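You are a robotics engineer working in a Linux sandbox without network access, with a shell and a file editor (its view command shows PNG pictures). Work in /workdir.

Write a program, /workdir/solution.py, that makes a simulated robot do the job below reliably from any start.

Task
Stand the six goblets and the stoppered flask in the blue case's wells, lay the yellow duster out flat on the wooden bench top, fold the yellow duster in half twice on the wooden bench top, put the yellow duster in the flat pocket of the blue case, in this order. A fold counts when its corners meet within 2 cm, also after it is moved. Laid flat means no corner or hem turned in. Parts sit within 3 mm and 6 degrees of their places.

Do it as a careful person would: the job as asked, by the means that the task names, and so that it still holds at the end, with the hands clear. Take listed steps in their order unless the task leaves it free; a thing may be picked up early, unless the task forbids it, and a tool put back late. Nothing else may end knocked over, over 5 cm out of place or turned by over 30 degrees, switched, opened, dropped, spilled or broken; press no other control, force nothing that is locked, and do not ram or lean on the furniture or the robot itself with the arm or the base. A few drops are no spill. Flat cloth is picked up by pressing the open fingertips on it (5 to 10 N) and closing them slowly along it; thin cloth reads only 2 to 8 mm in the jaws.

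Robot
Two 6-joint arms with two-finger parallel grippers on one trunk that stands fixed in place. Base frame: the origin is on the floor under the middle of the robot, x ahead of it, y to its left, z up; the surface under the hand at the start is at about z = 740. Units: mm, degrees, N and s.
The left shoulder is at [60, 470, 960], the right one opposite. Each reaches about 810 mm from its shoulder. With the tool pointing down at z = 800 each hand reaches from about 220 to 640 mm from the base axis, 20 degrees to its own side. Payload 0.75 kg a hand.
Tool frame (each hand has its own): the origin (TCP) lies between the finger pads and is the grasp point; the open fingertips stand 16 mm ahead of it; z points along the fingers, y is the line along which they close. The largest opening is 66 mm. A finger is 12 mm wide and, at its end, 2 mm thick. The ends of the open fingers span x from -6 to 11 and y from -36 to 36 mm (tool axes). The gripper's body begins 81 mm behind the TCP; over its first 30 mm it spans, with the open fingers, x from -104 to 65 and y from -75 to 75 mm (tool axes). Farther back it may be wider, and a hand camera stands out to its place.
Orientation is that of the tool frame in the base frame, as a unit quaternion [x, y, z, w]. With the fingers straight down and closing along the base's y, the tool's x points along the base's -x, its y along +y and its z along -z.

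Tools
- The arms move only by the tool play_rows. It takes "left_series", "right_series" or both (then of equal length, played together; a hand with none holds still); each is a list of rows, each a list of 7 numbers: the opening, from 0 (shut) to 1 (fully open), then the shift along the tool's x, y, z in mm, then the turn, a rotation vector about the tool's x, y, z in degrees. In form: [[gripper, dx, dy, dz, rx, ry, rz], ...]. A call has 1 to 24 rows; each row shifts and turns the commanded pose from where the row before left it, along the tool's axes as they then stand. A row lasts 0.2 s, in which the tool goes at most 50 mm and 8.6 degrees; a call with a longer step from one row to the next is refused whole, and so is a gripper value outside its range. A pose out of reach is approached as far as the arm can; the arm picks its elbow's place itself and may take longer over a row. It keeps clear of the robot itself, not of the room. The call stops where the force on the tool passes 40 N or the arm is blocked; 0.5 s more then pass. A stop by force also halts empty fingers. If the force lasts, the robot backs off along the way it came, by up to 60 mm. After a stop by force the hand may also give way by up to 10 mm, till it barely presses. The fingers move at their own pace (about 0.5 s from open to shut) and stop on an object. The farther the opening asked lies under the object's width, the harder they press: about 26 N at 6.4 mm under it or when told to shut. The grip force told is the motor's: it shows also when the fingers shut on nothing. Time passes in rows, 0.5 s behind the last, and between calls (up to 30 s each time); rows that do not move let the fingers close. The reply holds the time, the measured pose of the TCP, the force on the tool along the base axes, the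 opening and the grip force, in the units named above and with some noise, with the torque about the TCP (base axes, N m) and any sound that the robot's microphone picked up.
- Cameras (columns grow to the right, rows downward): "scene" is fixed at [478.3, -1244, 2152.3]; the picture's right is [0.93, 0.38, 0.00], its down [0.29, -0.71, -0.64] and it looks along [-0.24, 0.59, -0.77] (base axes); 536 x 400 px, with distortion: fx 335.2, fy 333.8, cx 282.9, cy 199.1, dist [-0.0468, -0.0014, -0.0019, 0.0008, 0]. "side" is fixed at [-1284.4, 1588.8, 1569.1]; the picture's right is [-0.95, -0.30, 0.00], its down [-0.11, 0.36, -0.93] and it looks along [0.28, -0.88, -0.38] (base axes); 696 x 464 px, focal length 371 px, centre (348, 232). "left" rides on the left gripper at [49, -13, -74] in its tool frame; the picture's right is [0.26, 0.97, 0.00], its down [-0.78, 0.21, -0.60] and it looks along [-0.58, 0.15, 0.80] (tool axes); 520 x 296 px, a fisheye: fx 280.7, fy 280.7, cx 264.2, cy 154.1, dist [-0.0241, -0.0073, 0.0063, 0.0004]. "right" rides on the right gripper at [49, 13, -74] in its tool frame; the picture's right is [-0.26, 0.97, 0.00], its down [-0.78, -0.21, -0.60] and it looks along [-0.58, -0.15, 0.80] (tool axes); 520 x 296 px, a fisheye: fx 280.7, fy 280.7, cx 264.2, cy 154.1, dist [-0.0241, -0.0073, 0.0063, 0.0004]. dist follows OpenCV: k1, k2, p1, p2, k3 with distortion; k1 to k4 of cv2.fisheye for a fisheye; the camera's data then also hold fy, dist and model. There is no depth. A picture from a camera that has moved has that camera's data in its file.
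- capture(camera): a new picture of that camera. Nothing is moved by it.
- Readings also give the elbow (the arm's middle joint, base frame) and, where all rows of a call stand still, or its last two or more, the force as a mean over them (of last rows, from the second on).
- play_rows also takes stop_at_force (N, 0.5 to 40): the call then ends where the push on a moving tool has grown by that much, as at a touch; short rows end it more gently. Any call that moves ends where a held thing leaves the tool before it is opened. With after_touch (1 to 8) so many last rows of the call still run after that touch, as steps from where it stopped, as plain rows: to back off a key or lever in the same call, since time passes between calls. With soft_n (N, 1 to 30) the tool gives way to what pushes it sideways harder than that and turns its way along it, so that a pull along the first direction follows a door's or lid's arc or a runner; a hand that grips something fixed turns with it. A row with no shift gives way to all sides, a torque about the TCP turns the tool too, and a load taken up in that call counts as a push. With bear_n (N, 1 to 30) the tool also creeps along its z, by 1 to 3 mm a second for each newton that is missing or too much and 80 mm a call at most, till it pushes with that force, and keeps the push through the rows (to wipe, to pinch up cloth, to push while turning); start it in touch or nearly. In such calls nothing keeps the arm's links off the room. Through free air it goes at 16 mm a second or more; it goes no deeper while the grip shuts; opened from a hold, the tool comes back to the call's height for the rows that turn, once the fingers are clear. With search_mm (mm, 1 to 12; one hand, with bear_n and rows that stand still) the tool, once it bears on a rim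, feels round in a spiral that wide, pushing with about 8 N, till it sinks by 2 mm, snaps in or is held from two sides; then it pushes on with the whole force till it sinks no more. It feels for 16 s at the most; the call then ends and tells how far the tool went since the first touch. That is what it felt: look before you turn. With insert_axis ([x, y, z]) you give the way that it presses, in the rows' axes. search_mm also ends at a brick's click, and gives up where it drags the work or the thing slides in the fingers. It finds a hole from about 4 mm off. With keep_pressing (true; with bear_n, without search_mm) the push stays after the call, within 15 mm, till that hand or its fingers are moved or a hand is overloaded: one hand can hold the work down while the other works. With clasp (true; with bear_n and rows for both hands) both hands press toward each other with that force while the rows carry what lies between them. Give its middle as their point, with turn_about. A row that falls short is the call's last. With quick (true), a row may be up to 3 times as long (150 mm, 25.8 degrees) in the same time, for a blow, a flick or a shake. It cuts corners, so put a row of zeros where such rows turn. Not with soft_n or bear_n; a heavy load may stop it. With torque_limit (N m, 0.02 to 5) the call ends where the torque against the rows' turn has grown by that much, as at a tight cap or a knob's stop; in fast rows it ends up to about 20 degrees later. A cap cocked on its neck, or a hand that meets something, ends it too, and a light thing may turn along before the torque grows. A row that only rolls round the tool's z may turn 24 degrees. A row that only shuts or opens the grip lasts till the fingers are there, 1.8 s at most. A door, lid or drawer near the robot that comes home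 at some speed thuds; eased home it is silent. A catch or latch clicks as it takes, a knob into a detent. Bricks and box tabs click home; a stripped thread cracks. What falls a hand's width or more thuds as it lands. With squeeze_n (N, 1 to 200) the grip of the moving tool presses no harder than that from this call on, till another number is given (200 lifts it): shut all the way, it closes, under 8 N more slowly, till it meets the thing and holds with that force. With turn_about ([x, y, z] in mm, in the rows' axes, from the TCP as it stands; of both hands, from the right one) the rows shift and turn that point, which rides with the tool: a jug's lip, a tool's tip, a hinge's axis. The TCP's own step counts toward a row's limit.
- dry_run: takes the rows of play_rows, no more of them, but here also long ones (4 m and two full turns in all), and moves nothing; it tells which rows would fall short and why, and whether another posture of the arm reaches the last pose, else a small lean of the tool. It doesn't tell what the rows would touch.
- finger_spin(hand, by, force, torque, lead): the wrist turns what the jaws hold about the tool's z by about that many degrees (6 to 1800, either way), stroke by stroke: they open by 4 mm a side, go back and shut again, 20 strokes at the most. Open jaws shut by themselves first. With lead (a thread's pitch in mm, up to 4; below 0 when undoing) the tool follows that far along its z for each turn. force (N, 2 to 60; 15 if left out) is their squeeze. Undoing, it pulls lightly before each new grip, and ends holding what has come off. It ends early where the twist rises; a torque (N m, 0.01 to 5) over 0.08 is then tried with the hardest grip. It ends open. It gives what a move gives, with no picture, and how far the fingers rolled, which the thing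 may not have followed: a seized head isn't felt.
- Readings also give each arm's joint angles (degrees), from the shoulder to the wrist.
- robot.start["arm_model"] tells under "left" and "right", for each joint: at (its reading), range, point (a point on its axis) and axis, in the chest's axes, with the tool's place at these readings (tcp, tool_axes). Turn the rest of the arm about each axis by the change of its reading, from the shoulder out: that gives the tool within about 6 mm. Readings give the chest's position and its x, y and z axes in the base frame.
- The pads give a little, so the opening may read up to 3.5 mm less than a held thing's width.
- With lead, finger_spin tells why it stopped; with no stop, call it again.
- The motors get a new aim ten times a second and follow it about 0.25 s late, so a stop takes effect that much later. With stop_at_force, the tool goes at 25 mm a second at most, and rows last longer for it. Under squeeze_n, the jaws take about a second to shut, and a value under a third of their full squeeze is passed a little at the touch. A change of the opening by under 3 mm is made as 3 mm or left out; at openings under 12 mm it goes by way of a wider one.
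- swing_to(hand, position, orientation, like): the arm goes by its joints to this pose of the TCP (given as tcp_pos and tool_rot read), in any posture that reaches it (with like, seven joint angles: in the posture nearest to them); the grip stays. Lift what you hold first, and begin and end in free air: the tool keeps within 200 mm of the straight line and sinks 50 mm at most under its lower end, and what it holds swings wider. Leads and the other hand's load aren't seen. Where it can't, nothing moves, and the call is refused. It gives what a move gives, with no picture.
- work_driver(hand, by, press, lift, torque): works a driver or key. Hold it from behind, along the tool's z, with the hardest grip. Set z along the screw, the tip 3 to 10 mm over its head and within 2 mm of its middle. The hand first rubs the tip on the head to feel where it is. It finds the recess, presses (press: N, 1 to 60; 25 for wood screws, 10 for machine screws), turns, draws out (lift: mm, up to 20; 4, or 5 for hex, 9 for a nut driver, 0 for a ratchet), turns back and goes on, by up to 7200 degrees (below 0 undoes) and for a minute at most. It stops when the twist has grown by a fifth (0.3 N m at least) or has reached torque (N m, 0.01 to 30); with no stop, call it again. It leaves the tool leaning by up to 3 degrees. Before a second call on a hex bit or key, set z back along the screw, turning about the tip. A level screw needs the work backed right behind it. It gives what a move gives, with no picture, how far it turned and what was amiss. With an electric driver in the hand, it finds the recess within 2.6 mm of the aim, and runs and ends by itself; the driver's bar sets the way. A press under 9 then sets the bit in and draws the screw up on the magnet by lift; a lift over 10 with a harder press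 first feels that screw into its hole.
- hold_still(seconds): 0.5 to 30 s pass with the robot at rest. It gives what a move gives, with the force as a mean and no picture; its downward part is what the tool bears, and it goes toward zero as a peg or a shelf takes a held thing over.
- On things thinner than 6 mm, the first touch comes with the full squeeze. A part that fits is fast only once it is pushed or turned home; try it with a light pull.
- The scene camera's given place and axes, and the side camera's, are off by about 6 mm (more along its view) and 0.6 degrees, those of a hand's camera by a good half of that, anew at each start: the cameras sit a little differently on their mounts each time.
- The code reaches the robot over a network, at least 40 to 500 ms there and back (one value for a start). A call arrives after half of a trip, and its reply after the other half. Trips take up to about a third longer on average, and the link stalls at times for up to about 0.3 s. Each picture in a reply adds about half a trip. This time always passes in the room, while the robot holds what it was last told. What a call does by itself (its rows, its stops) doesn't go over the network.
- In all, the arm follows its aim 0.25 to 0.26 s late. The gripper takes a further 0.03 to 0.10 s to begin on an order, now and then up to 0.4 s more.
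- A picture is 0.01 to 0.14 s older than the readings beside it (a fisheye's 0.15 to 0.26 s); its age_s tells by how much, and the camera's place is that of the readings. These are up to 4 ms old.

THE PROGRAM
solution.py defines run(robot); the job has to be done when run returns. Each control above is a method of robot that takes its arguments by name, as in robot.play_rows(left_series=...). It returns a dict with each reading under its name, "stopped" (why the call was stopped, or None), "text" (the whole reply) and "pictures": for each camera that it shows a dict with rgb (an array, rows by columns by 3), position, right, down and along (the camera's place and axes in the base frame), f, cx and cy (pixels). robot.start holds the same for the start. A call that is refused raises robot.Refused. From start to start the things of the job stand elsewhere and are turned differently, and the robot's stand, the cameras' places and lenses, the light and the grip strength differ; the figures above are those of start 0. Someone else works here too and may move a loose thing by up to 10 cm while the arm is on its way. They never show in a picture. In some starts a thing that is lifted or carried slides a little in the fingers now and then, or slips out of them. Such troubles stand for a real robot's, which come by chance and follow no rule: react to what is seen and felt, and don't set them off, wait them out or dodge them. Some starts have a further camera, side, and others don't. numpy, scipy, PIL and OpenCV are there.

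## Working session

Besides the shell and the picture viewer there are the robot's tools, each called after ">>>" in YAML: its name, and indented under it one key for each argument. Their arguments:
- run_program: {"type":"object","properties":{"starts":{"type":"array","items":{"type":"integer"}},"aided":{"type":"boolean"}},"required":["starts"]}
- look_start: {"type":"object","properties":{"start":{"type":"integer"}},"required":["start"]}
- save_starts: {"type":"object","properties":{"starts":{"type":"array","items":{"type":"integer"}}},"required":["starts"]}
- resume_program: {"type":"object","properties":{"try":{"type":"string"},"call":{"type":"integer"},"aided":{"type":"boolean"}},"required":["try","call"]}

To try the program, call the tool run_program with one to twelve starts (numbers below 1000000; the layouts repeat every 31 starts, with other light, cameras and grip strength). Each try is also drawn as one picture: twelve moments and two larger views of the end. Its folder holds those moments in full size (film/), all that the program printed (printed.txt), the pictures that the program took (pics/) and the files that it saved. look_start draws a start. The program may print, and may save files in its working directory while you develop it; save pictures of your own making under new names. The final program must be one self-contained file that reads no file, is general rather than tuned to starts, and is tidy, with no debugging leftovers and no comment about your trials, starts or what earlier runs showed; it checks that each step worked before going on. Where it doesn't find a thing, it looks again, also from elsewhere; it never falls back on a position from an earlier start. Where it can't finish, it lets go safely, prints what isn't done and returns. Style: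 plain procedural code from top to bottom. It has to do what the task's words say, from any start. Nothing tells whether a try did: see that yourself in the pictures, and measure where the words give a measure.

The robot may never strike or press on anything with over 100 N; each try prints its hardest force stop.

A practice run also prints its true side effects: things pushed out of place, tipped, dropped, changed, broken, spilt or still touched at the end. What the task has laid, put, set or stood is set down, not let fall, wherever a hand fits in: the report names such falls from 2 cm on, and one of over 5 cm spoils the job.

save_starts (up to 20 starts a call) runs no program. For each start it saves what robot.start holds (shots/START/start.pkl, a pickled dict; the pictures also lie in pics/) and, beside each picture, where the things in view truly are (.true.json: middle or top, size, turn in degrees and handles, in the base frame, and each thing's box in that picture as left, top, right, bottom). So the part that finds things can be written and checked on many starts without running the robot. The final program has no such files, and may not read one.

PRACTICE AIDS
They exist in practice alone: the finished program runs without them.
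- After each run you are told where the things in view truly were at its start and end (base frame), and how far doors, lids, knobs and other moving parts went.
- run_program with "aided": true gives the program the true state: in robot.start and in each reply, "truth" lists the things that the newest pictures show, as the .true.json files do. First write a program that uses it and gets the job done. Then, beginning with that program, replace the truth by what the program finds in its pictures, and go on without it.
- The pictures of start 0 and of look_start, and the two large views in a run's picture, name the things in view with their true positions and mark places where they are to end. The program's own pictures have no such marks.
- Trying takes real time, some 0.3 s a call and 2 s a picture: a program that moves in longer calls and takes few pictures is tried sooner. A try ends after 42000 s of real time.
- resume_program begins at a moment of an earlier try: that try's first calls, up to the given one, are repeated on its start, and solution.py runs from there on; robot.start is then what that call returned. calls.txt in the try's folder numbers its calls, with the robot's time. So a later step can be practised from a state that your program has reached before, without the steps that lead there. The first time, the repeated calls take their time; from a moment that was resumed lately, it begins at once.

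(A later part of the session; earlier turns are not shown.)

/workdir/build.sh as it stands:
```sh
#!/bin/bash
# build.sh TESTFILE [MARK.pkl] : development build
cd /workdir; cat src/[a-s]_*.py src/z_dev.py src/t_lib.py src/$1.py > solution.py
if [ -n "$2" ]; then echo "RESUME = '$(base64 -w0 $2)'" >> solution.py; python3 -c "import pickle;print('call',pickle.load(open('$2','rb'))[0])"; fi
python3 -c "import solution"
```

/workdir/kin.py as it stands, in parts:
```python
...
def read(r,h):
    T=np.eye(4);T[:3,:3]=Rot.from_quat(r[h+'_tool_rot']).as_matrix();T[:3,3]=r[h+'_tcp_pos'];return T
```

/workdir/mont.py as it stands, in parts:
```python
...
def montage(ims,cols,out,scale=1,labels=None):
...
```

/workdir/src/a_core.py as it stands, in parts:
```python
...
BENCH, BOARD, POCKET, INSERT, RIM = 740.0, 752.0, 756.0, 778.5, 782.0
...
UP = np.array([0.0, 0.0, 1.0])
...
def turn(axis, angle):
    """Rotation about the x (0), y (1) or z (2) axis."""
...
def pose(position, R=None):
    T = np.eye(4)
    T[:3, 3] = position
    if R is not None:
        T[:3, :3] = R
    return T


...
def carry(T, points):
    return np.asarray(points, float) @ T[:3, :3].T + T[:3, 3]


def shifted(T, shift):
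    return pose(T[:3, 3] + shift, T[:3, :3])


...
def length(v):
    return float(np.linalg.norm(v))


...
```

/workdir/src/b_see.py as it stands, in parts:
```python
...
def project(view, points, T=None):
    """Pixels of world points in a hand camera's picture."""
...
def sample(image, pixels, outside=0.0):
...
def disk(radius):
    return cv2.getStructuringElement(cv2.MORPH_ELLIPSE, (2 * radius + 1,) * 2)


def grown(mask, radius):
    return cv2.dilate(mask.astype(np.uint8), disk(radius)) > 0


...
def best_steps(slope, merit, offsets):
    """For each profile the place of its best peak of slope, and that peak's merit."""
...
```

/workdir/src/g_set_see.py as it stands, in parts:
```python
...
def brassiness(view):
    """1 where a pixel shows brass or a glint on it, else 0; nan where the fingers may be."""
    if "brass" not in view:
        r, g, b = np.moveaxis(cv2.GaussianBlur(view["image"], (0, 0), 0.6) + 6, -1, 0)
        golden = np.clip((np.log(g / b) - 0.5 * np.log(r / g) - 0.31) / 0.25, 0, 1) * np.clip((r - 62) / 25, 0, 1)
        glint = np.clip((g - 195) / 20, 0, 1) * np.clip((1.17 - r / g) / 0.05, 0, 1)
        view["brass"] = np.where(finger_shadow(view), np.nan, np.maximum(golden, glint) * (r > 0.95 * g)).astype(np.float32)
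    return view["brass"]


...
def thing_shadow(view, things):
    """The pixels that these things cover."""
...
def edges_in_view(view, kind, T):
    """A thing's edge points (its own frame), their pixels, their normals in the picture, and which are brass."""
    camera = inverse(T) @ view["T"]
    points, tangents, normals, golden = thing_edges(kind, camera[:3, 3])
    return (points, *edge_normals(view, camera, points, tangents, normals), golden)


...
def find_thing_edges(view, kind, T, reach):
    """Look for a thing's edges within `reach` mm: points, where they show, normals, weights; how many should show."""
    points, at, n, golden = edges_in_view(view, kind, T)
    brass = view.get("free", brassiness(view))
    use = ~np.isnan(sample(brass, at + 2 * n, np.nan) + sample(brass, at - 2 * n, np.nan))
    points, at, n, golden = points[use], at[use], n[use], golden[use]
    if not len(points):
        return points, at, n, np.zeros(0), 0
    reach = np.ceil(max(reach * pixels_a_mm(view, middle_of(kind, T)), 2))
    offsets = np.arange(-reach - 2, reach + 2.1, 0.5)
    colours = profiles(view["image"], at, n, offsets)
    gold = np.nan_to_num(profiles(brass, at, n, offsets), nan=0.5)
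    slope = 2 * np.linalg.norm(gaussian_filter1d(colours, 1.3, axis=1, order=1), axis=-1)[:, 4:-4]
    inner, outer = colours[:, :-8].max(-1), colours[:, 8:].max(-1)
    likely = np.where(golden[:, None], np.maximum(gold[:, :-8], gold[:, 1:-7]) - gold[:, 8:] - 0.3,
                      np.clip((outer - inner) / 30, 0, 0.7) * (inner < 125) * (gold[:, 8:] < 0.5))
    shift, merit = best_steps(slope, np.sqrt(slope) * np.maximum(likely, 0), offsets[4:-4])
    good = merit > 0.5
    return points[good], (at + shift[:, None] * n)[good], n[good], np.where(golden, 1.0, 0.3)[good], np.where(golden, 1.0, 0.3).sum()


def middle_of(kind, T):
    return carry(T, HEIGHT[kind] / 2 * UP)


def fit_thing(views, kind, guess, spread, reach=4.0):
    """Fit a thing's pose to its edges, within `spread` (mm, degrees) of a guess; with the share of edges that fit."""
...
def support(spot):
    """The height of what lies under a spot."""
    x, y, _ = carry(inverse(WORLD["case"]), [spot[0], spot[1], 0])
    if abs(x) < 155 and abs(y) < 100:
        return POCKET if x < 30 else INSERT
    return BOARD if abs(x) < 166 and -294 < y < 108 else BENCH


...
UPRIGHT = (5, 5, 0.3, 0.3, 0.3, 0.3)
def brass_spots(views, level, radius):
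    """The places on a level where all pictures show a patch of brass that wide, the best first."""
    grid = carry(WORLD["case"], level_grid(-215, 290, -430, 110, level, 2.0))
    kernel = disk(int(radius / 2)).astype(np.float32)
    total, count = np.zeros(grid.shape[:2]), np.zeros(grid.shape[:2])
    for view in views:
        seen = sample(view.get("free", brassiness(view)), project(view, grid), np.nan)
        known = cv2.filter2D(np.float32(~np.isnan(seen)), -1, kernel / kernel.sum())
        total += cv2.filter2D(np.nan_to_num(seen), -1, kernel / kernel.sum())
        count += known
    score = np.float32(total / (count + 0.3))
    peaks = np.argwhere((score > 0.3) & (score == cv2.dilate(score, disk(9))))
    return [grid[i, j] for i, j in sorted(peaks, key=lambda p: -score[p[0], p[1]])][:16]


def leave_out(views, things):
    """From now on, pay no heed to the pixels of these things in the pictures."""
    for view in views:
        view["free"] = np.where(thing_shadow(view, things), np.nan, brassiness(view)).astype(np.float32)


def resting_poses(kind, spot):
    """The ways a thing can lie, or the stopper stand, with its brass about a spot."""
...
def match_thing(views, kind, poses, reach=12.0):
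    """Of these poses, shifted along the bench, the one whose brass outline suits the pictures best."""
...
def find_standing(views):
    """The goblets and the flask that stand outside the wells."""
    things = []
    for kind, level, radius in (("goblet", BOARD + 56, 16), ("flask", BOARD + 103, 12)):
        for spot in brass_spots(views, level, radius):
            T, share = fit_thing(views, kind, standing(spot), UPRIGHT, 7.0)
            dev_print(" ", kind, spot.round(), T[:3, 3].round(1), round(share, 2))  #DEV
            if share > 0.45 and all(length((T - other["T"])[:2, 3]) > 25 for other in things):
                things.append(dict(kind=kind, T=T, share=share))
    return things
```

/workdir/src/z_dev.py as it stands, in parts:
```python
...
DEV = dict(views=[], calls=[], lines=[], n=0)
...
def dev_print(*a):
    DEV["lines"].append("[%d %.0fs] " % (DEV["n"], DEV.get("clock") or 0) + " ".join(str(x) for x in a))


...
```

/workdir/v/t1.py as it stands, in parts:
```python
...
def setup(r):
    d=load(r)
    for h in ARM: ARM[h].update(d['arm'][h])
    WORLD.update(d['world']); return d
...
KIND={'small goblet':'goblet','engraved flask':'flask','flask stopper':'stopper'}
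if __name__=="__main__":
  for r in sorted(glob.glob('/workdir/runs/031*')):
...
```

View /workdir/v/a.png

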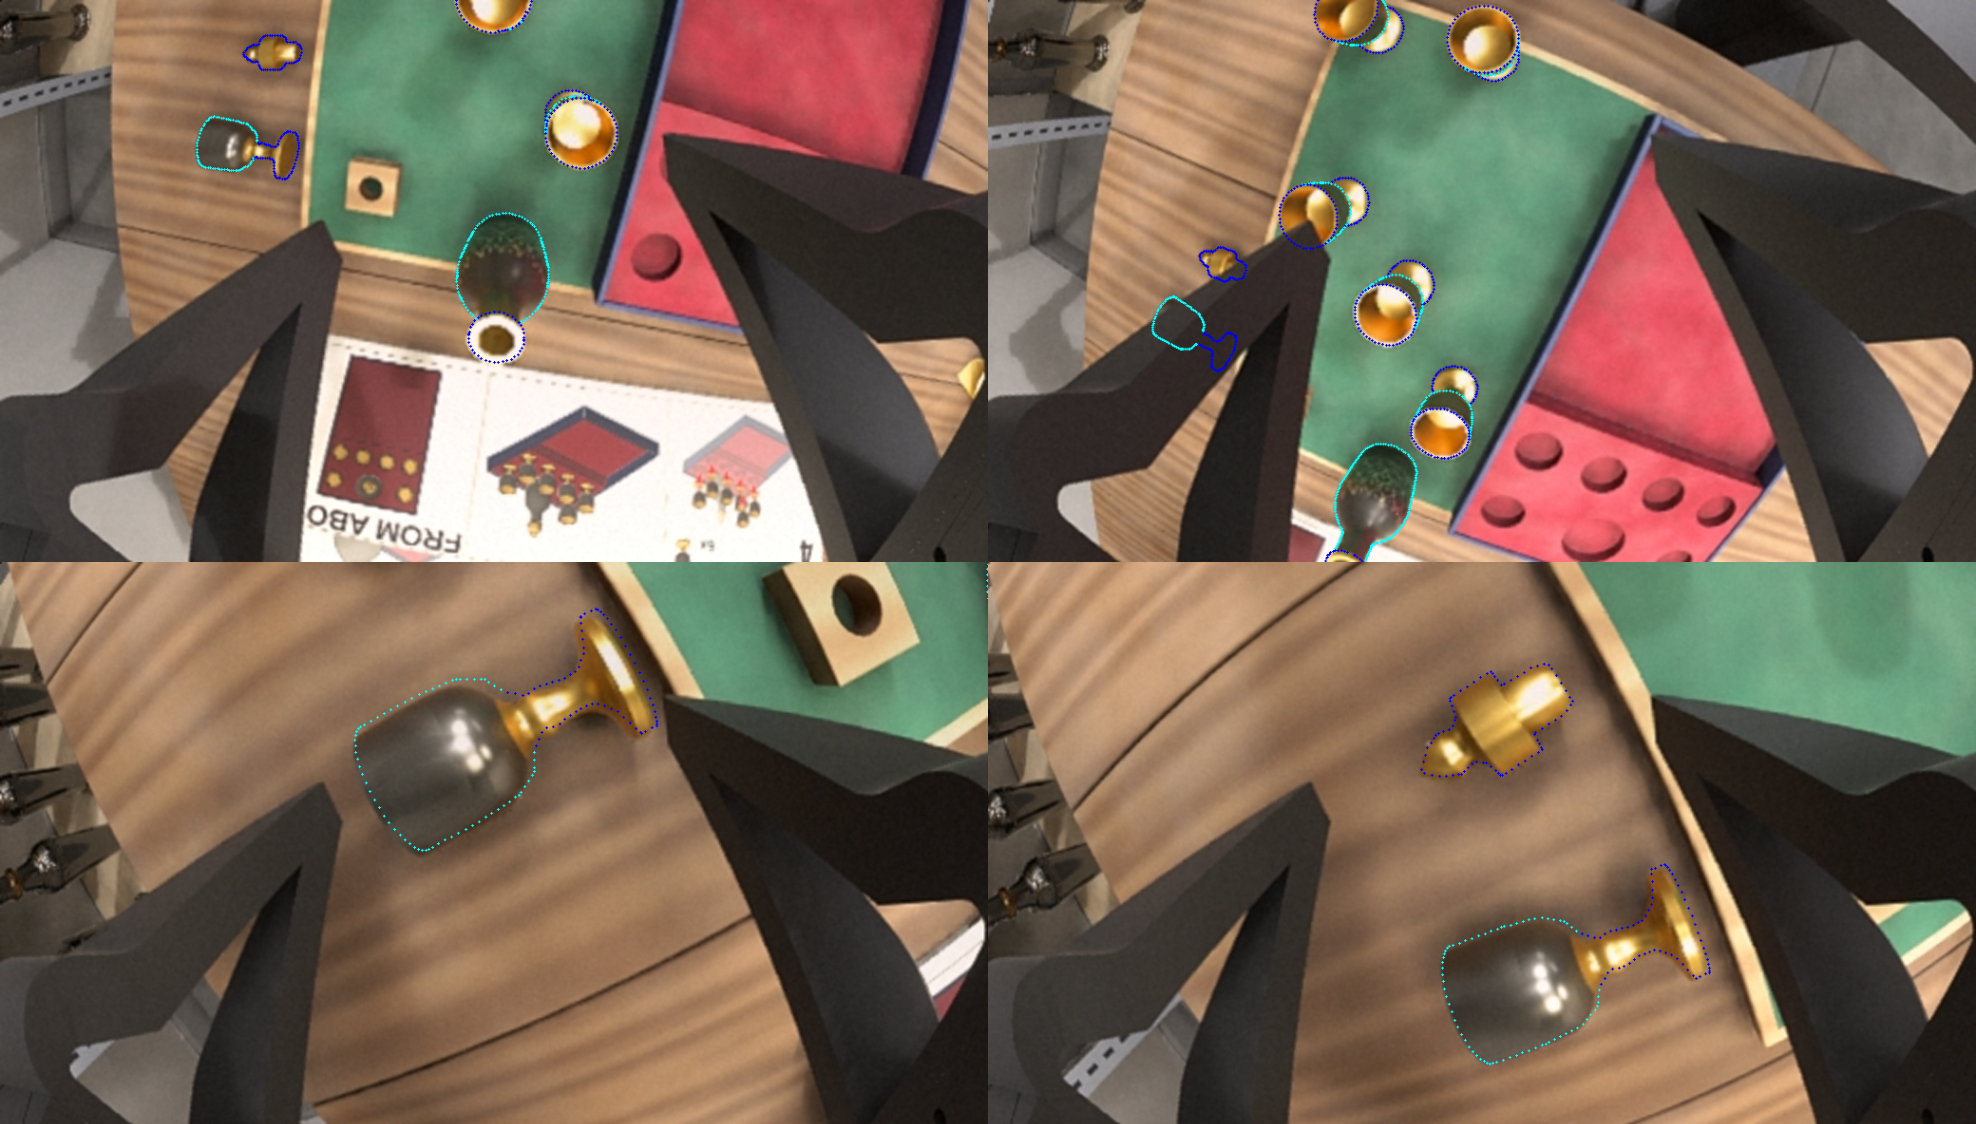

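```bash
cd /workdir && python3 - <<'EOF'
s=open('src/g_set_see.py').read()
s=s.replace('''        glint = np.clip((g - 195) / 20, 0, 1) * np.clip((1.17 - r / g) / 0.05, 0, 1)
''','''        _, labels, sizes, _ = cv2.connectedComponentsWithStats(np.uint8((b > 160) & (b > 0.87 * np.maximum(r, g))))
        paper = grown((sizes[labels, 4] > 900) & (labels > 0), 1)
        glint = np.clip((g - 195) / 20, 0, 1) * np.clip((1.17 - r / g) / 0.05, 0, 1) * ~paper
''')
s=s.replace('''    kernel = disk(int(radius / 2)).astype(np.float32)
    total, count = np.zeros(grid.shape[:2]), np.zeros(grid.shape[:2])
    for view in views:
        seen = sample(view.get("free", brassiness(view)), project(view, grid), np.nan)
        known = cv2.filter2D(np.float32(~np.isnan(seen)), -1, kernel / kernel.sum())
        total += cv2.filter2D(np.nan_to_num(seen), -1, kernel / kernel.sum())
        count += known
    score = np.float32(total / (count + 0.3))
    peaks = np.argwhere((score > 0.3) & (score == cv2.dilate(score, disk(9))))
    return [grid[i, j] for i, j in sorted(peaks, key=lambda p: -score[p[0], p[1]])][:16]
''','''    seen = np.array([sample(view.get("free", brassiness(view)), project(view, grid), np.nan) for view in views])
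    total, count = np.nansum(seen, axis=0), np.float32((~np.isnan(seen)).sum(0))
    inner, outer = (cv2.filter2D(total, -1, kernel) / (cv2.filter2D(count, -1, kernel) + 0.3 * kernel.sum())
                    for kernel in (np.float32(disk(int(r / 2))) for r in (radius, 1.7 * radius)))
    score, spots = inner - outer, []
    while score.max() > 0.12 and len(spots) < 14:
        spots.append(grid[np.unravel_index(score.argmax(), score.shape)])
        score[np.linalg.norm(grid - spots[-1], axis=-1) < 22] = 0
    return spots
''')
s=s.replace("share > 0.45 and","share > 0.33 and")
open('src/g_set_see.py','w').write(s)
EOF
./build.sh t_views; cd v; sed -i 's/<=.45/<=.33/' t1.py; python3 t1.py
```

```text
031_start10 7 0.9s ['[1.4 1.6] 0.53', '[-0.  -0.6] 0.39', '[ 0.7 -0. ] 0.50', '[ 0.2 -0.4] 0.56', '[ 0.1 -0.5] 0.37', '[ 1.3 -0.9] 0.43', '[0.8 0.3] 0.64']
    rejected [0.3, 0.29, 0.28, 0.27, 0.26, 0.17]
031_start14 7 0.8s ['[2.2 0.4] 0.52', '[-0.1 -0. ] 0.42', '[ 0.7 -0.8] 0.44', '[ 0.8 -0.2] 0.57', '[-0.  -0.4] 0.39', '[ 0.6 -1.1] 0.44', '[ 1.  -0.1] 0.72']
    rejected [0.32, 0.32, 0.29, 0.27, 0.24, 0.22]
031_start18 7 0.9s ['[-0.1 -1. ] 0.61', '[-0.1  0. ] 0.53', '[ 0.5 -0.7] 0.49', '[ 0.4 -0.8] 0.47', '[ 0.3 -0.4] 0.47', '[ 0.4 -1. ] 0.52', '[0.5 0. ] 0.58']
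    rejected [0.33, 0.29, 0.26, 0.19, 0.17, 0.16]
031_start19 7 0.8s ['[0.7 0.3] 0.58', '[0.2 0. ] 0.69', '[ 0.6 -0.7] 0.51', '[ 0.8 -0. ] 0.59', '[-0.2 -0.4] 0.59', '[ 0.6 -0.1] 0.54', '[ 0.4 -0.1] 0.73']
    rejected [0.31, 0.27, 0.27, 0.24, 0.23, 0.2]
031_start2 7 0.7s ['[ 0.3 -0.7] 0.49', '[-0.3 -0.6] 0.49', '[0.6 0.5] 0.65', '[0.8 0.3] 0.60', '[ 0.5 -0.5] 0.46', '[ 0.4 -0.5] 0.54', '[ 0.6 -0.2] 0.85']
    rejected [0.29, 0.24, 0.24, 0.23, 0.23, 0.13]
031_start27 7 0.9s ['[ 0.2 -0.8] 0.51', '[-0.4 -0.3] 0.64', '[ 0.6 -0.5] 0.62', '[ 0.7 -0.3] 0.61', '[ 0.8 -0.4] 0.49', '[ 0.9 -0.6] 0.49', '[0.7 0.2] 0.74']
    rejected [0.28, 0.27, 0.25, 0.2, 0.19, 0.19]
031_start4 6 0.7s ['[-0.3 -1. ] 0.56', '[-0.9 -1.7] 0.45', '[0.1 0.3] 0.43', '[ 0.7 -0.8] 0.57', '[ 0.  -0.9] 0.45', '[ 0.7 -0.1] 0.52']
    rejected [0.3, 0.29, 0.24, 0.22, 0.21, 0.17]
031_start7 6 0.6s ['[2.1 0.1] 0.59', '[-0.6 -0.8] 0.47', '[ 1.  -0.5] 0.62', '[ 0.8 -0.7] 0.52', '[ 0.  -0.4] 0.53', '[ 0.8 -0.1] 0.70']
    rejected [0.32, 0.28, 0.24, 0.24, 0.23, 0.22]
```

```bash
cd /workdir/v && cat > t2.py <<'EOF'
from t1 import *
def crop(v,t,s=8,R=28,reach=1.5):
    _,at,n,g=edges_in_view(v,t['kind'],t['T'])
    p,f,n2,w,e=find_thing_edges(v,t['kind'],t['T'],reach)
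    if e<5: return None
    c=np.rint((at.min(0)+at.max(0))/2).astype(int)
    im=np.pad(v['rgb'][:,:,::-1],((200,200),(200,200),(0,0)))[c[1]+200-R:c[1]+200+R,c[0]+200-R:c[0]+200+R]
    im=cv2.resize(im,None,fx=s,fy=s,interpolation=cv2.INTER_CUBIC)
    P=lambda q:tuple(np.rint((q-c+R+.5)*s-.5).astype(int))
    for q,k in zip(at,g): cv2.circle(im,P(q),1,(255,0,0) if k else (255,255,0),-1)
    for q in f: cv2.circle(im,P(q),2,(0,0,255),1)
    return im
if __name__=="__main__":
  d=setup('031_start10'); V=[v for v in d['views'] if v.get('tag')=='survey']
  th=find_standing(V); print("\n".join(DEV['lines']))
  ims=[crop(v,t,5,32) for t in th for v in V]; ims=[i for i in ims if i is not None]
  montage(ims[:18],6,'/workdir/v/a.png',1,['']*len(ims))
EOF
python3 t2.py
```

```text
[0 0s]   goblet [ 389. -346.  808.] [ 388.  -343.9  752. ] 0.5
[0 0s]   goblet [ 343. -280.  808.] [ 343.1 -279.5  752. ] 0.56
[0 0s]   goblet [ 441. -215.  808.] [ 439.5 -218.1  752. ] 0.39
[0 0s]   goblet [ 313. -220.  808.] [ 314.  -220.7  752. ] 0.53
[0 0s]   goblet [ 579. -353.  808.] [ 579.7 -352.5  751.9] 0.43
[0 0s]   goblet [ 453. -307.  808.] [ 451.2 -308.   751.9] 0.37
[0 0s]   goblet [ 627. -230.  808.] [ 634.8 -229.2  740. ] 0.04
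[0 0s]   goblet [ 335. -344.  808.] [ 336.  -344.2  752. ] 0.07
[0 0s]   flask [ 431. -316.  855.] [ 428.7 -317.9  752. ] 0.26
[0 0s]   flask [ 419. -218.  855.] [ 417.8 -218.4  752. ] 0.29
[0 0s]   flask [ 341. -270.  855.] [ 341.1 -268.6  752. ] 0.3
[0 0s]   flask [ 544. -205.  855.] [ 543.3 -205.5  752.2] 0.64
[0 0s]   flask [ 567. -353.  855.] [ 565.  -353.6  752. ] 0.27
[0 0s]   flask [ 317. -224.  855.] [ 314.7 -222.3  752. ] 0.36
[0 0s]   flask [ 377. -324.  855.] [ 375.9 -321.9  752. ] 0.28
[0 0s]   flask [ 335. -308.  855.] [ 331.9 -308.5  752. ] 0.08
[0 0s]   flask [ 377. -348.  855.] [ 379.  -348.8  752. ] 0.17
[0 0s]   flask [ 315. -246.  855.] [ 315.5 -245.9  752. ] 0.16
[0 0s]   flask [ 453. -295.  855.] [ 453.  -295.3  752. ] 0.14
[0 0s]   flask [ 569. -231.  855.] [ 568.9 -224.7  752. ] 0.1
[0 0s]   flask [ 533. -355.  855.] [ 533.4 -354.1  751.9] 0.15
[0 0s]   flask [ 443. -221.  855.] [ 442.1 -222.   752. ] 0.16
```

View /workdir/v/a.png

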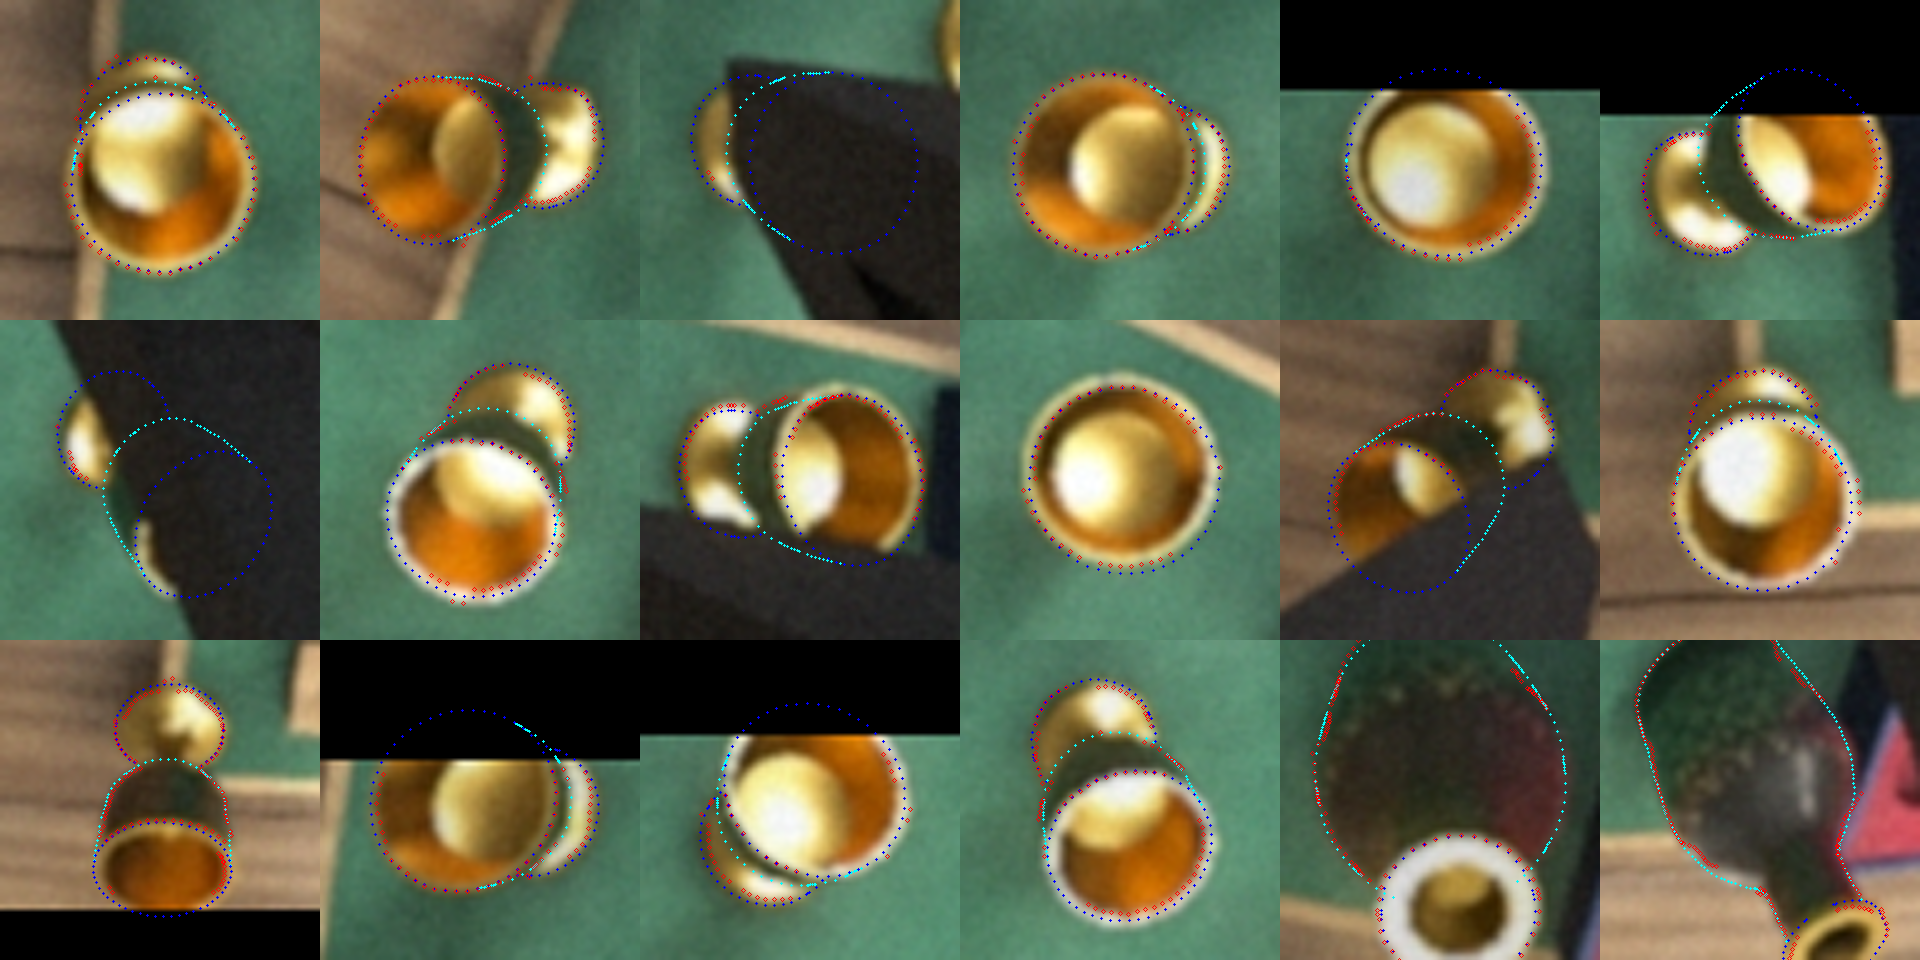

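```bash
cd /workdir && python3 - <<'EOF'
s=open('src/g_set_see.py').read()
s=s.replace('''np.clip((g - 195) / 20, 0, 1) * np.clip((1.17 - r / g) / 0.05, 0, 1) * ~paper''','''np.clip((g - 172) / 20, 0, 1) * np.clip((1.16 - r / g) / 0.04, 0, 1) * ~paper''')
s=s.replace('''    slope = 2 * np.linalg.norm(gaussian_filter1d(colours, 1.3, axis=1, order=1), axis=-1)[:, 4:-4]
''','''    slope, true_slope = (2 * np.linalg.norm(gaussian_filter1d(c, 1.3, axis=1, order=1), axis=-1)[:, 4:-4]
                         for c in (colours, colours ** 2))
''')
s=s.replace("best_steps(slope, np.sqrt(slope)","best_steps(true_slope, np.sqrt(slope)")
s=s.replace("np.maximum(gold[:, :-8], gold[:, 1:-7]) - gold[:, 8:] - 0.3","np.maximum(gold[:, :-8], gold[:, 2:-6]) - gold[:, 8:] - 0.3")
s=s.replace('''            if share > 0.33 and all(length((T - other["T"])[:2, 3]) > 25 for other in things):
                things.append(dict(kind=kind, T=T, share=share))
''','''            if share > 0.36 and all(length((T - other["T"])[:2, 3]) > 25 for other in things):
                things.append(dict(kind=kind, T=T, share=share))
        leave_out(views, things)
''')
open('src/g_set_see.py','w').write(s)
EOF
./build.sh t_views; cd v; sed -i 's/<=.33/<=.36/' t1.py; python3 t1.py
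```

```text
031_start10 7 0.5s ['[0.9 1.6] 0.65', '[0.6 0.4] 0.42', '[ 0.9 -0.1] 0.57', '[ 0.3 -0.7] 0.61', '[-0.2 -0.3] 0.47', '[ 1.2 -0.1] 0.51', '[0.5 0.1] 0.63']
    rejected [0.09, 0.08, 0.04]
031_start14 7 0.4s ['[0.6 0.8] 0.52', '[0.5 0.1] 0.45', '[ 0.9 -0.9] 0.54', '[ 0.5 -0.3] 0.53', '[0.3 0.4] 0.51', '[ 0.3 -0.3] 0.50', '[ 0.7 -0.2] 0.73']
    rejected [0.15, 0.11]
031_start18 7 0.7s ['[ 0.  -0.7] 0.58', '[-0.2 -0.1] 0.55', '[ 0.6 -0.5] 0.50', '[ 0.2 -0.7] 0.59', '[ 0.3 -0.6] 0.51', '[ 0.4 -0.2] 0.54', '[ 0.4 -0. ] 0.59']
    rejected [0.18, 0.13, 0.13, 0.12, 0.12, 0.09]
031_start19 7 0.6s ['[0.5 0.2] 0.62', '[ 0.1 -0. ] 0.70', '[ 0.6 -0.5] 0.60', '[0.8 0. ] 0.57', '[ 0.5 -0.5] 0.74', '[ 0.3 -0.5] 0.60', '[ 0.2 -0.2] 0.78']
    rejected [0.11, 0.07, 0.06, 0.06, 0.03, 0.03]
031_start2 7 0.5s ['[-0.2 -0.3] 0.48', '[ 0.1 -0.5] 0.52', '[0.5 0.3] 0.64', '[ 0.5 -0. ] 0.57', '[ 0.5 -0.8] 0.51', '[ 0.9 -0.7] 0.56', '[ 0.4 -0.2] 0.84']
    rejected [0.21, 0.12, 0.08, 0.07, 0.03]
031_start27 7 0.6s ['[ 0.3 -1.1] 0.62', '[-0.4 -0.4] 0.69', '[0.9 0.2] 0.62', '[ 0.9 -0.3] 0.57', '[0.6 0.1] 0.62', '[ 0.4 -0.7] 0.62', '[0.7 0. ] 0.71']
    rejected [0.13, 0.07, 0.06, 0.05, 0.03, 0.02]
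031_start4 6 0.4s ['[-0.3 -0.8] 0.56', '[-0.3 -0.3] 0.49', '[-0.  -0.1] 0.49', '[ 0.8 -0.4] 0.64', '[ 0.4 -0.8] 0.61', '[ 0.3 -0.2] 0.54']
    rejected [0.17]
031_start7 6 0.4s ['[0.2 0.5] 0.66', '[-0.7 -0.2] 0.61', '[ 1.1 -0.1] 0.61', '[0.8 0.2] 0.61', '[ 0.5 -0.4] 0.59', '[ 0.5 -0.2] 0.74']
    rejected [0.22, 0.08]
```

```bash
cd /workdir && python3 - <<'EOF'
s=open('src/g_set_see.py').read()
s=s.replace(" * (inner < 125) * (gold[:, 8:] < 0.5))"," * (inner < 125) * (gold[:, :-8] < 0.5))")
s=s.replace("share > 0.36 and","share > 0.33 and")
s+='''

LOOSE = (5, 5, 1.5, 6, 6, 10)


def fit_resting(views, kind, spot, reach=12.0):
    """The pose of a stopper, or of a goblet on its side, about a spot; with the share of its edges that fit."""
    score, T = match_thing(views, kind, resting_poses(kind, spot), reach)
    if T is None:
        return None, 0.0
    T = shifted(T, (support(middle_of(kind, T)) - support(spot)) * UP)
    T, share = fit_thing(views, kind, T, UPRIGHT if T[2, 2] > 0.9 else LOOSE)
    dev_print("  resting", kind, spot.round(), round(score, 2), middle_of(kind, T).round(1), T[:3, 2].round(2).tolist(), round(share, 2))  #DEV
    return T, (share + score) / 2


def find_resting(views, kinds):
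    """The stopper and the goblets that lie about, as far as these kinds are looked for."""
    things = []
    for spot in brass_spots(views, BOARD + 8, 10)[:6]:
        share, kind, T = max(((fit[1], kind, fit[0]) for kind in kinds for fit in [fit_resting(views, kind, spot)]),
                             key=lambda entry: entry[0])
        if share > 0.4:
            things.append(dict(kind=kind, T=T, share=share))
            leave_out(views, things[-1:])
    return things
'''
s=s.replace('''view["free"] = np.where(thing_shadow(view, things), np.nan, brassiness(view)).astype(np.float32)''','''view["brass"] = np.where(thing_shadow(view, things), np.nan, brassiness(view)).astype(np.float32)''')
s=s.replace('view.get("free", brassiness(view))','brassiness(view)')
open('src/g_set_see.py','w').write(s)
EOF
./build.sh t_views; cd v; cat > t3.py <<'EOF'
from t1 import *
def true_things(d):
    return [dict(kind=KIND[t['name']],T=pose(t['centre'],turn(2,t['yaw'])@turn(0,t['tilt']))@pose(-t['size'][2]/2*UP)) for t in d['extra'] if t.get('late')]
if __name__=="__main__":
 for r in sorted(glob.glob('/workdir/runs/031*')):
    r=r.split('/')[-1]; d=setup(r); V=[v for v in d['views'] if v.get('tag')=='survey']
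    th=find_standing(V); print(r,[round(t['share'],2) for t in th]); DEV['lines'].clear(); t0=time.time()
    rs=find_resting(V,('goblet','stopper')); print('  %.1fs'%(time.time()-t0)); print("\n".join(DEV['lines'])); DEV['lines'].clear()
    for t in true_things(d):
        if t['kind']=='stopper' or t['T'][2,2]<.9:
            print('   TRUE',t['kind'],middle_of(t['kind'],t['T']).round(1),t['T'][:3,2].round(2).tolist())
            for v in d['views']:
                if v.get('tag','').startswith('close') and t['kind'] in v['tag']:
                    leave_out([v],th); fit_resting([v],t['kind'],carry(t['T'],[3,2,15 if t['kind']=='stopper' else 8]))
            print("\n".join(DEV['lines'])); DEV['lines'].clear()
EOF
python3 t3.py
```

```text
031_start10 [0.57, 0.66, 0.44, 0.6, 0.53, 0.48, 0.63]
  0.4s
[0 0s]   resting goblet [ 337. -354.  760.] 0.21 [ 339.9 -323.9  768.2] [0.24, 0.96, 0.15] 0.17
[0 0s]   resting stopper [ 337. -354.  760.] 0.62 [ 336.5 -350.5  771.7] [0.0, -0.0, 1.0] 0.77
   TRUE stopper [ 336.4 -350.2  771.2] [0.0, 0.0, 1.0]
[0 0s]   resting stopper [ 339. -347.  766.] 0.82 [ 336.7 -350.5  771.6] [-0.0, 0.0, 1.0] 0.8
[0 0s]   resting stopper [ 339. -347.  766.] 0.75 [ 337.1 -350.   771.6] [0.0, -0.0, 1.0] 0.6
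[0 0s]   resting stopper [ 339. -347.  766.] 0.69 [ 337.  -350.6  771.6] [0.0, -0.0, 1.0] 0.71
031_start14 [0.51, 0.51, 0.47, 0.52, 0.57, 0.54, 0.73]
  0.9s
[0 0s]   resting goblet [ 620. -407.  760.] 0.39 [ 642.6 -390.8  756. ] [0.84, 0.54, 0.04] 0.25
[0 0s]   resting stopper [ 620. -407.  760.] 0.59 [ 625.8 -411.2  750.3] [0.63, -0.63, -0.45] 0.43
[0 0s]   resting goblet [ 656. -131.  760.] 0.12 [ 657.6 -115.7  756.1] [-0.23, 0.97, 0.05] 0.09
[0 0s]   resting stopper [ 656. -131.  760.] 0.11 [ 673.4 -126.4  751.7] [-0.2, -0.98, 0.02] 0.13
   TRUE stopper [ 620.  -403.8  751. ] [-0.71, 0.71, 0.0]
[0 0s]   resting stopper [ 621. -409.  753.] 0.8 [ 621.3 -404.9  749.5] [-0.69, 0.72, -0.01] 0.78
[0 0s]   resting stopper [ 621. -409.  753.] 0.84 [ 620.6 -404.4  750.1] [-0.7, 0.71, -0.0] 0.73
031_start18 [0.54, 0.52, 0.53, 0.56, 0.58, 0.52, 0.6]
  2.6s
[0 0s]   resting goblet [ 396. -284.  760.] 0.29 [ 388.2 -259.3  768.1] [-0.05, 1.0, 0.04] 0.23
[0 0s]   resting stopper [ 396. -284.  760.] 0.75 [ 392.9 -282.3  771.6] [0.0, 0.0, 1.0] 0.67
[0 0s]   resting goblet [ 703. -347.  760.] 0.28 [ 718.1 -365.3  756. ] [0.67, -0.74, -0.01] 0.18
[0 0s]   resting stopper [ 703. -347.  760.] 0.43 [ 707.6 -345.6  750.9] [0.67, -0.59, -0.45] 0.28
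[0 0s]   resting goblet [ 656. -281.  760.] 0.27 [ 664.1 -272.2  755.4] [0.19, 0.98, 0.08] 0.19
[0 0s]   resting stopper [ 656. -281.  760.] 0.35 [ 668.3 -290.8  750.8] [-0.16, 0.87, -0.46] 0.32
[0 0s]   resting goblet [ 694. -319.  760.] 0.32 [ 684.8 -343.1  755.9] [-0.07, -1.0, 0.01] 0.22
[0 0s]   resting stopper [ 694. -319.  760.] 0.39 [ 695.5 -320.6  750.6] [0.89, 0.19, -0.42] 0.43
[0 0s]   resting goblet [ 655. -303.  760.] 0.32 [ 662.8 -284.8  754.7] [0.16, 0.98, 0.1] 0.16
[0 0s]   resting stopper [ 655. -303.  760.] 0.38 [ 667.3 -313.9  751.2] [-0.2, 0.88, -0.43] 0.38
[0 0s]   resting goblet [ 655. -241.  760.] 0.23 [ 660.4 -226.6  755. ] [-0.08, 0.99, 0.08] 0.15
[0 0s]   resting stopper [ 655. -241.  760.] 0.3 [ 666.2 -240.7  750.3] [-0.1, -0.99, -0.04] 0.28
   TRUE stopper [ 393.  -282.2  771.2] [0.0, 0.0, 1.0]
[0 0s]   resting stopper [ 390. -284.  766.] 0.66 [ 393.2 -281.9  771.6] [0.0, -0.0, 1.0] 0.68
031_start19 [0.64, 0.64, 0.75, 0.72, 0.61, 0.57, 0.78]
  1.8s
[0 0s]   resting goblet [ 564. -395.  760.] 0.27 [ 564.5 -426.3  757. ] [-0.12, -0.99, -0.01] 0.13
[0 0s]   resting stopper [ 564. -395.  760.] 0.69 [ 562.2 -395.8  771.6] [0.0, 0.0, 1.0] 0.72
[0 0s]   resting goblet [ 685. -313.  760.] 0.2 [ 693.8 -303.4  755.5] [0.19, 0.98, 0.06] 0.13
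[0 0s]   resting stopper [ 685. -313.  760.] 0.24 [ 695.5 -313.4  751.1] [0.24, 0.88, -0.41] 0.19
[0 0s]   resting goblet [ 702. -365.  760.] 0.17 [ 718.3 -387.4  755.9] [0.71, -0.7, 0.03] 0.1
[0 0s]   resting stopper [ 702. -365.  760.] 0.29 [ 703.5 -366.8  750.6] [0.85, -0.28, -0.45] 0.26
[0 0s]   resting goblet [ 682. -291.  760.] 0.18 [ 691.1 -324.7  755.4] [-0.03, -1.0, 0.0] 0.12
[0 0s]   resting stopper [ 682. -291.  760.] 0.21 [ 693.3 -296.9  751.1] [0.19, -0.98, 0.01] 0.18
   TRUE stopper [ 562.1 -395.3  771.2] [0.0, 0.0, 1.0]
[0 0s]   resting stopper [ 563. -392.  766.] 0.76 [ 562.3 -395.2  771.6] [-0.0, 0.0, 1.0] 0.8
[0 0s]   resting stopper [ 563. -392.  766.] 0.66 [ 561.9 -395.8  771.6] [-0.0, 0.0, 1.0] 0.65
[0 0s]   resting stopper [ 563. -392.  766.] 0.77 [ 561.9 -395.8  771.6] [-0.0, 0.0, 1.0] 0.75
031_start2 [0.53, 0.57, 0.52, 0.56, 0.65, 0.52, 0.86]
  2.2s
[0 0s]   resting goblet [ 565. -325.  760.] 0.37 [ 560.  -337.1  755.6] [-0.02, -1.0, -0.01] 0.29
[0 0s]   resting stopper [ 565. -325.  760.] 0.78 [ 568.2 -329.4  751.1] [0.18, -0.9, -0.4] 0.74
[0 0s]   resting goblet [ 578. -267.  760.] 0.34 [ 575.3 -245.6  766.7] [-0.02, 1.0, 0.03] 0.36
[0 0s]   resting stopper [ 578. -267.  760.] 0.38 [ 571.1 -259.2  761.9] [0.57, 0.73, -0.37] 0.36
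[0 0s]   resting goblet [ 605. -301.  760.] 0.25 [ 604.4 -281.9  766.5] [0.01, 1.0, 0.07] 0.21
[0 0s]   resting stopper [ 605. -301.  760.] 0.24 [ 596.9 -301.2  762.6] [0.89, -0.15, -0.44] 0.24
[0 0s]   resting goblet [ 286. -273.  760.] 0.46 [ 261.4 -270.   756. ] [-0.99, 0.01, 0.11] 0.47
[0 0s]   resting stopper [ 286. -273.  760.] 0.33 [ 280.6 -274.2  751.1] [0.51, 0.86, 0.02] 0.27
[0 0s]   resting goblet [ 710. -159.  760.] 0.13 [ 719.1 -148.6  755.9] [0.52, 0.85, 0.01] 0.1
[0 0s]   resting stopper [ 710. -159.  760.] 0.14 [ 720.9 -155.7  750.8] [0.33, 0.87, -0.38] 0.12
   TRUE stopper [ 568.4 -328.8  750.9] [-0.33, 0.83, -0.45]
[0 0s]   resting stopper [ 567. -333.  755.] 0.83 [ 567.8 -329.8  750.6] [0.22, -0.89, -0.41] 0.94
[0 0s]   resting stopper [ 567. -333.  755.] 0.78 [ 567.8 -328.7  750.6] [0.21, -0.9, -0.38] 0.92
031_start27 [0.64, 0.59, 0.64, 0.64, 0.62, 0.69, 0.72]
  0.9s
[0 0s]   resting goblet [ 567. -319.  760.] 0.27 [ 541.5 -320.8  768.9] [-0.97, -0.25, 0.03] 0.19
[0 0s]   resting stopper [ 567. -319.  760.] 0.75 [ 565.1 -318.4  773.7] [0.0, 0.0, 1.0] 0.79
[0 0s]   resting goblet [ 607. -288.  760.] 0.2 [ 604.8 -263.3  768.6] [0.34, 0.94, -0.04] 0.14
[0 0s]   resting stopper [ 607. -288.  760.] 0.22 [ 614.7 -282.9  761.9] [-0.2, -0.86, -0.47] 0.22
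   TRUE stopper [ 564.8 -318.1  773.2] [0.0, 0.0, 1.0]
[0 0s]   resting stopper [ 567. -321.  768.] 0.84 [ 564.8 -318.3  773.6] [-0.0, 0.0, 1.0] 0.98
[0 0s]   resting stopper [ 567. -321.  768.] 0.59 [ 564.1 -318.5  773.8] [0.0, 0.0, 1.0] 0.59
031_start4 [0.51, 0.61, 0.55, 0.5, 0.64, 0.59]
  2.7s
[0 0s]   resting goblet [ 500. -380.  760.] 0.31 [ 525.3 -381.8  755.1] [0.95, 0.28, 0.17] 0.23
[0 0s]   resting stopper [ 500. -380.  760.] 0.54 [ 500.9 -387.4  748.6] [0.08, -0.99, 0.09] 0.54
[0 0s]   resting goblet [ 563. -369.  760.] 0.57 [ 563.4 -394.8  755.2] [-0.02, -1.0, 0.03] 0.61
[0 0s]   resting stopper [ 563. -369.  760.] 0.3 [ 566.4 -367.9  750.3] [0.11, -0.99, -0.01] 0.29
[0 0s]   resting goblet [ 686. -264.  760.] 0.2 [ 689.  -246.2  755.7] [-0.25, 0.97, -0.0] 0.14
[0 0s]   resting stopper [ 686. -264.  760.] 0.21 [ 698.  -269.4  750.6] [-0.21, 0.98, -0.03] 0.19
[0 0s]   resting goblet [ 678. -106.  760.] 0.13 [680.1 -93.4 756.1] [-0.23, 0.97, 0.07] 0.1
[0 0s]   resting stopper [ 678. -106.  760.] 0.14 [ 689.6 -110.1  751. ] [0.42, -0.78, -0.45] 0.19
[0 0s]   resting goblet [ 564. -395.  760.] 0.17 [ 554.2 -380.8  756.6] [-0.11, 0.98, 0.15] 0.41
[0 0s]   resting goblet [ 681. -188.  760.] 0.22 [ 688.4 -178.5  756.1] [0.47, 0.88, 0.01] 0.14
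[0 0s]   resting stopper [ 681. -188.  760.] 0.16 [ 695.  -190.1  751. ] [0.0, 0.9, -0.44] 0.18
   TRUE goblet [ 562.7 -393.   756. ] [-0.03, -1.0, 0.0]
[0 0s]   resting goblet [ 566. -371.  758.] 0.79 [ 563.6 -394.9  754.9] [-0.03, -1.0, 0.02] 0.7
[0 0s]   resting goblet [ 566. -371.  758.] 0.78 [ 563.1 -394.3  755.3] [-0.03, -1.0, 0.04] 0.74
   TRUE stopper [ 500.6 -385.9  751. ] [0.09, -1.0, 0.0]
[0 0s]   resting stopper [ 503. -381.  753.] 0.53 [ 500.8 -386.5  750.7] [0.11, -0.99, 0.06] 0.62
[0 0s]   resting stopper [ 503. -381.  753.] 0.59 [ 500.6 -386.6  751.2] [0.1, -0.99, 0.03] 0.64
031_start7 [0.6, 0.67, 0.62, 0.63, 0.66, 0.74]
  1.8s
[0 0s]   resting goblet [ 512. -284.  760.] 0.23 [ 526.9 -298.6  768.8] [0.88, -0.48, -0.06] 0.21
[0 0s]   resting stopper [ 512. -284.  760.] 0.61 [ 508.1 -283.4  771.7] [-0.0, -0.0, 1.0] 0.62
[0 0s]   resting goblet [ 685. -341.  760.] 0.31 [ 716.4 -343.3  755.9] [0.97, -0.23, 0.01] 0.28
[0 0s]   resting stopper [ 685. -341.  760.] 0.42 [ 691.5 -340.2  759.7] [-0.0, 0.0, 1.0] 0.35
[0 0s]   resting goblet [ 371. -368.  760.] 0.53 [ 373.3 -395.9  755. ] [0.05, -1.0, 0.04] 0.7
[0 0s]   resting stopper [ 371. -368.  760.] 0.33 [ 376.1 -374.1  751.2] [-0.97, 0.25, 0.01] 0.32
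[0 0s]   resting goblet [ 674. -185.  760.] 0.12 [ 675.  -166.1  756. ] [-0.25, 0.97, 0.03] 0.07
[0 0s]   resting stopper [ 674. -185.  760.] 0.1 [ 687.3 -192.2  751.3] [-0.23, 0.97, 0.01] 0.1
   TRUE goblet [ 372.9 -394.4  756. ] [-0.03, 1.0, 0.0]
[0 0s]   resting goblet [ 371. -416.  758.] 0.17 [ 366.  -435.5  756. ] [0.26, -0.97, 0.03] 0.13
[0 0s]   resting goblet [ 371. -416.  758.] 0.19 [ 359.1 -432.   756. ] [0.02, -1.0, -0.02] 0.16
   TRUE stopper [ 507.9 -283.   771.2] [0.0, 0.0, 1.0]
[0 0s]   resting stopper [ 510. -286.  766.] 0.72 [ 507.9 -282.9  771.6] [-0.0, 0.0, 1.0] 0.74
```

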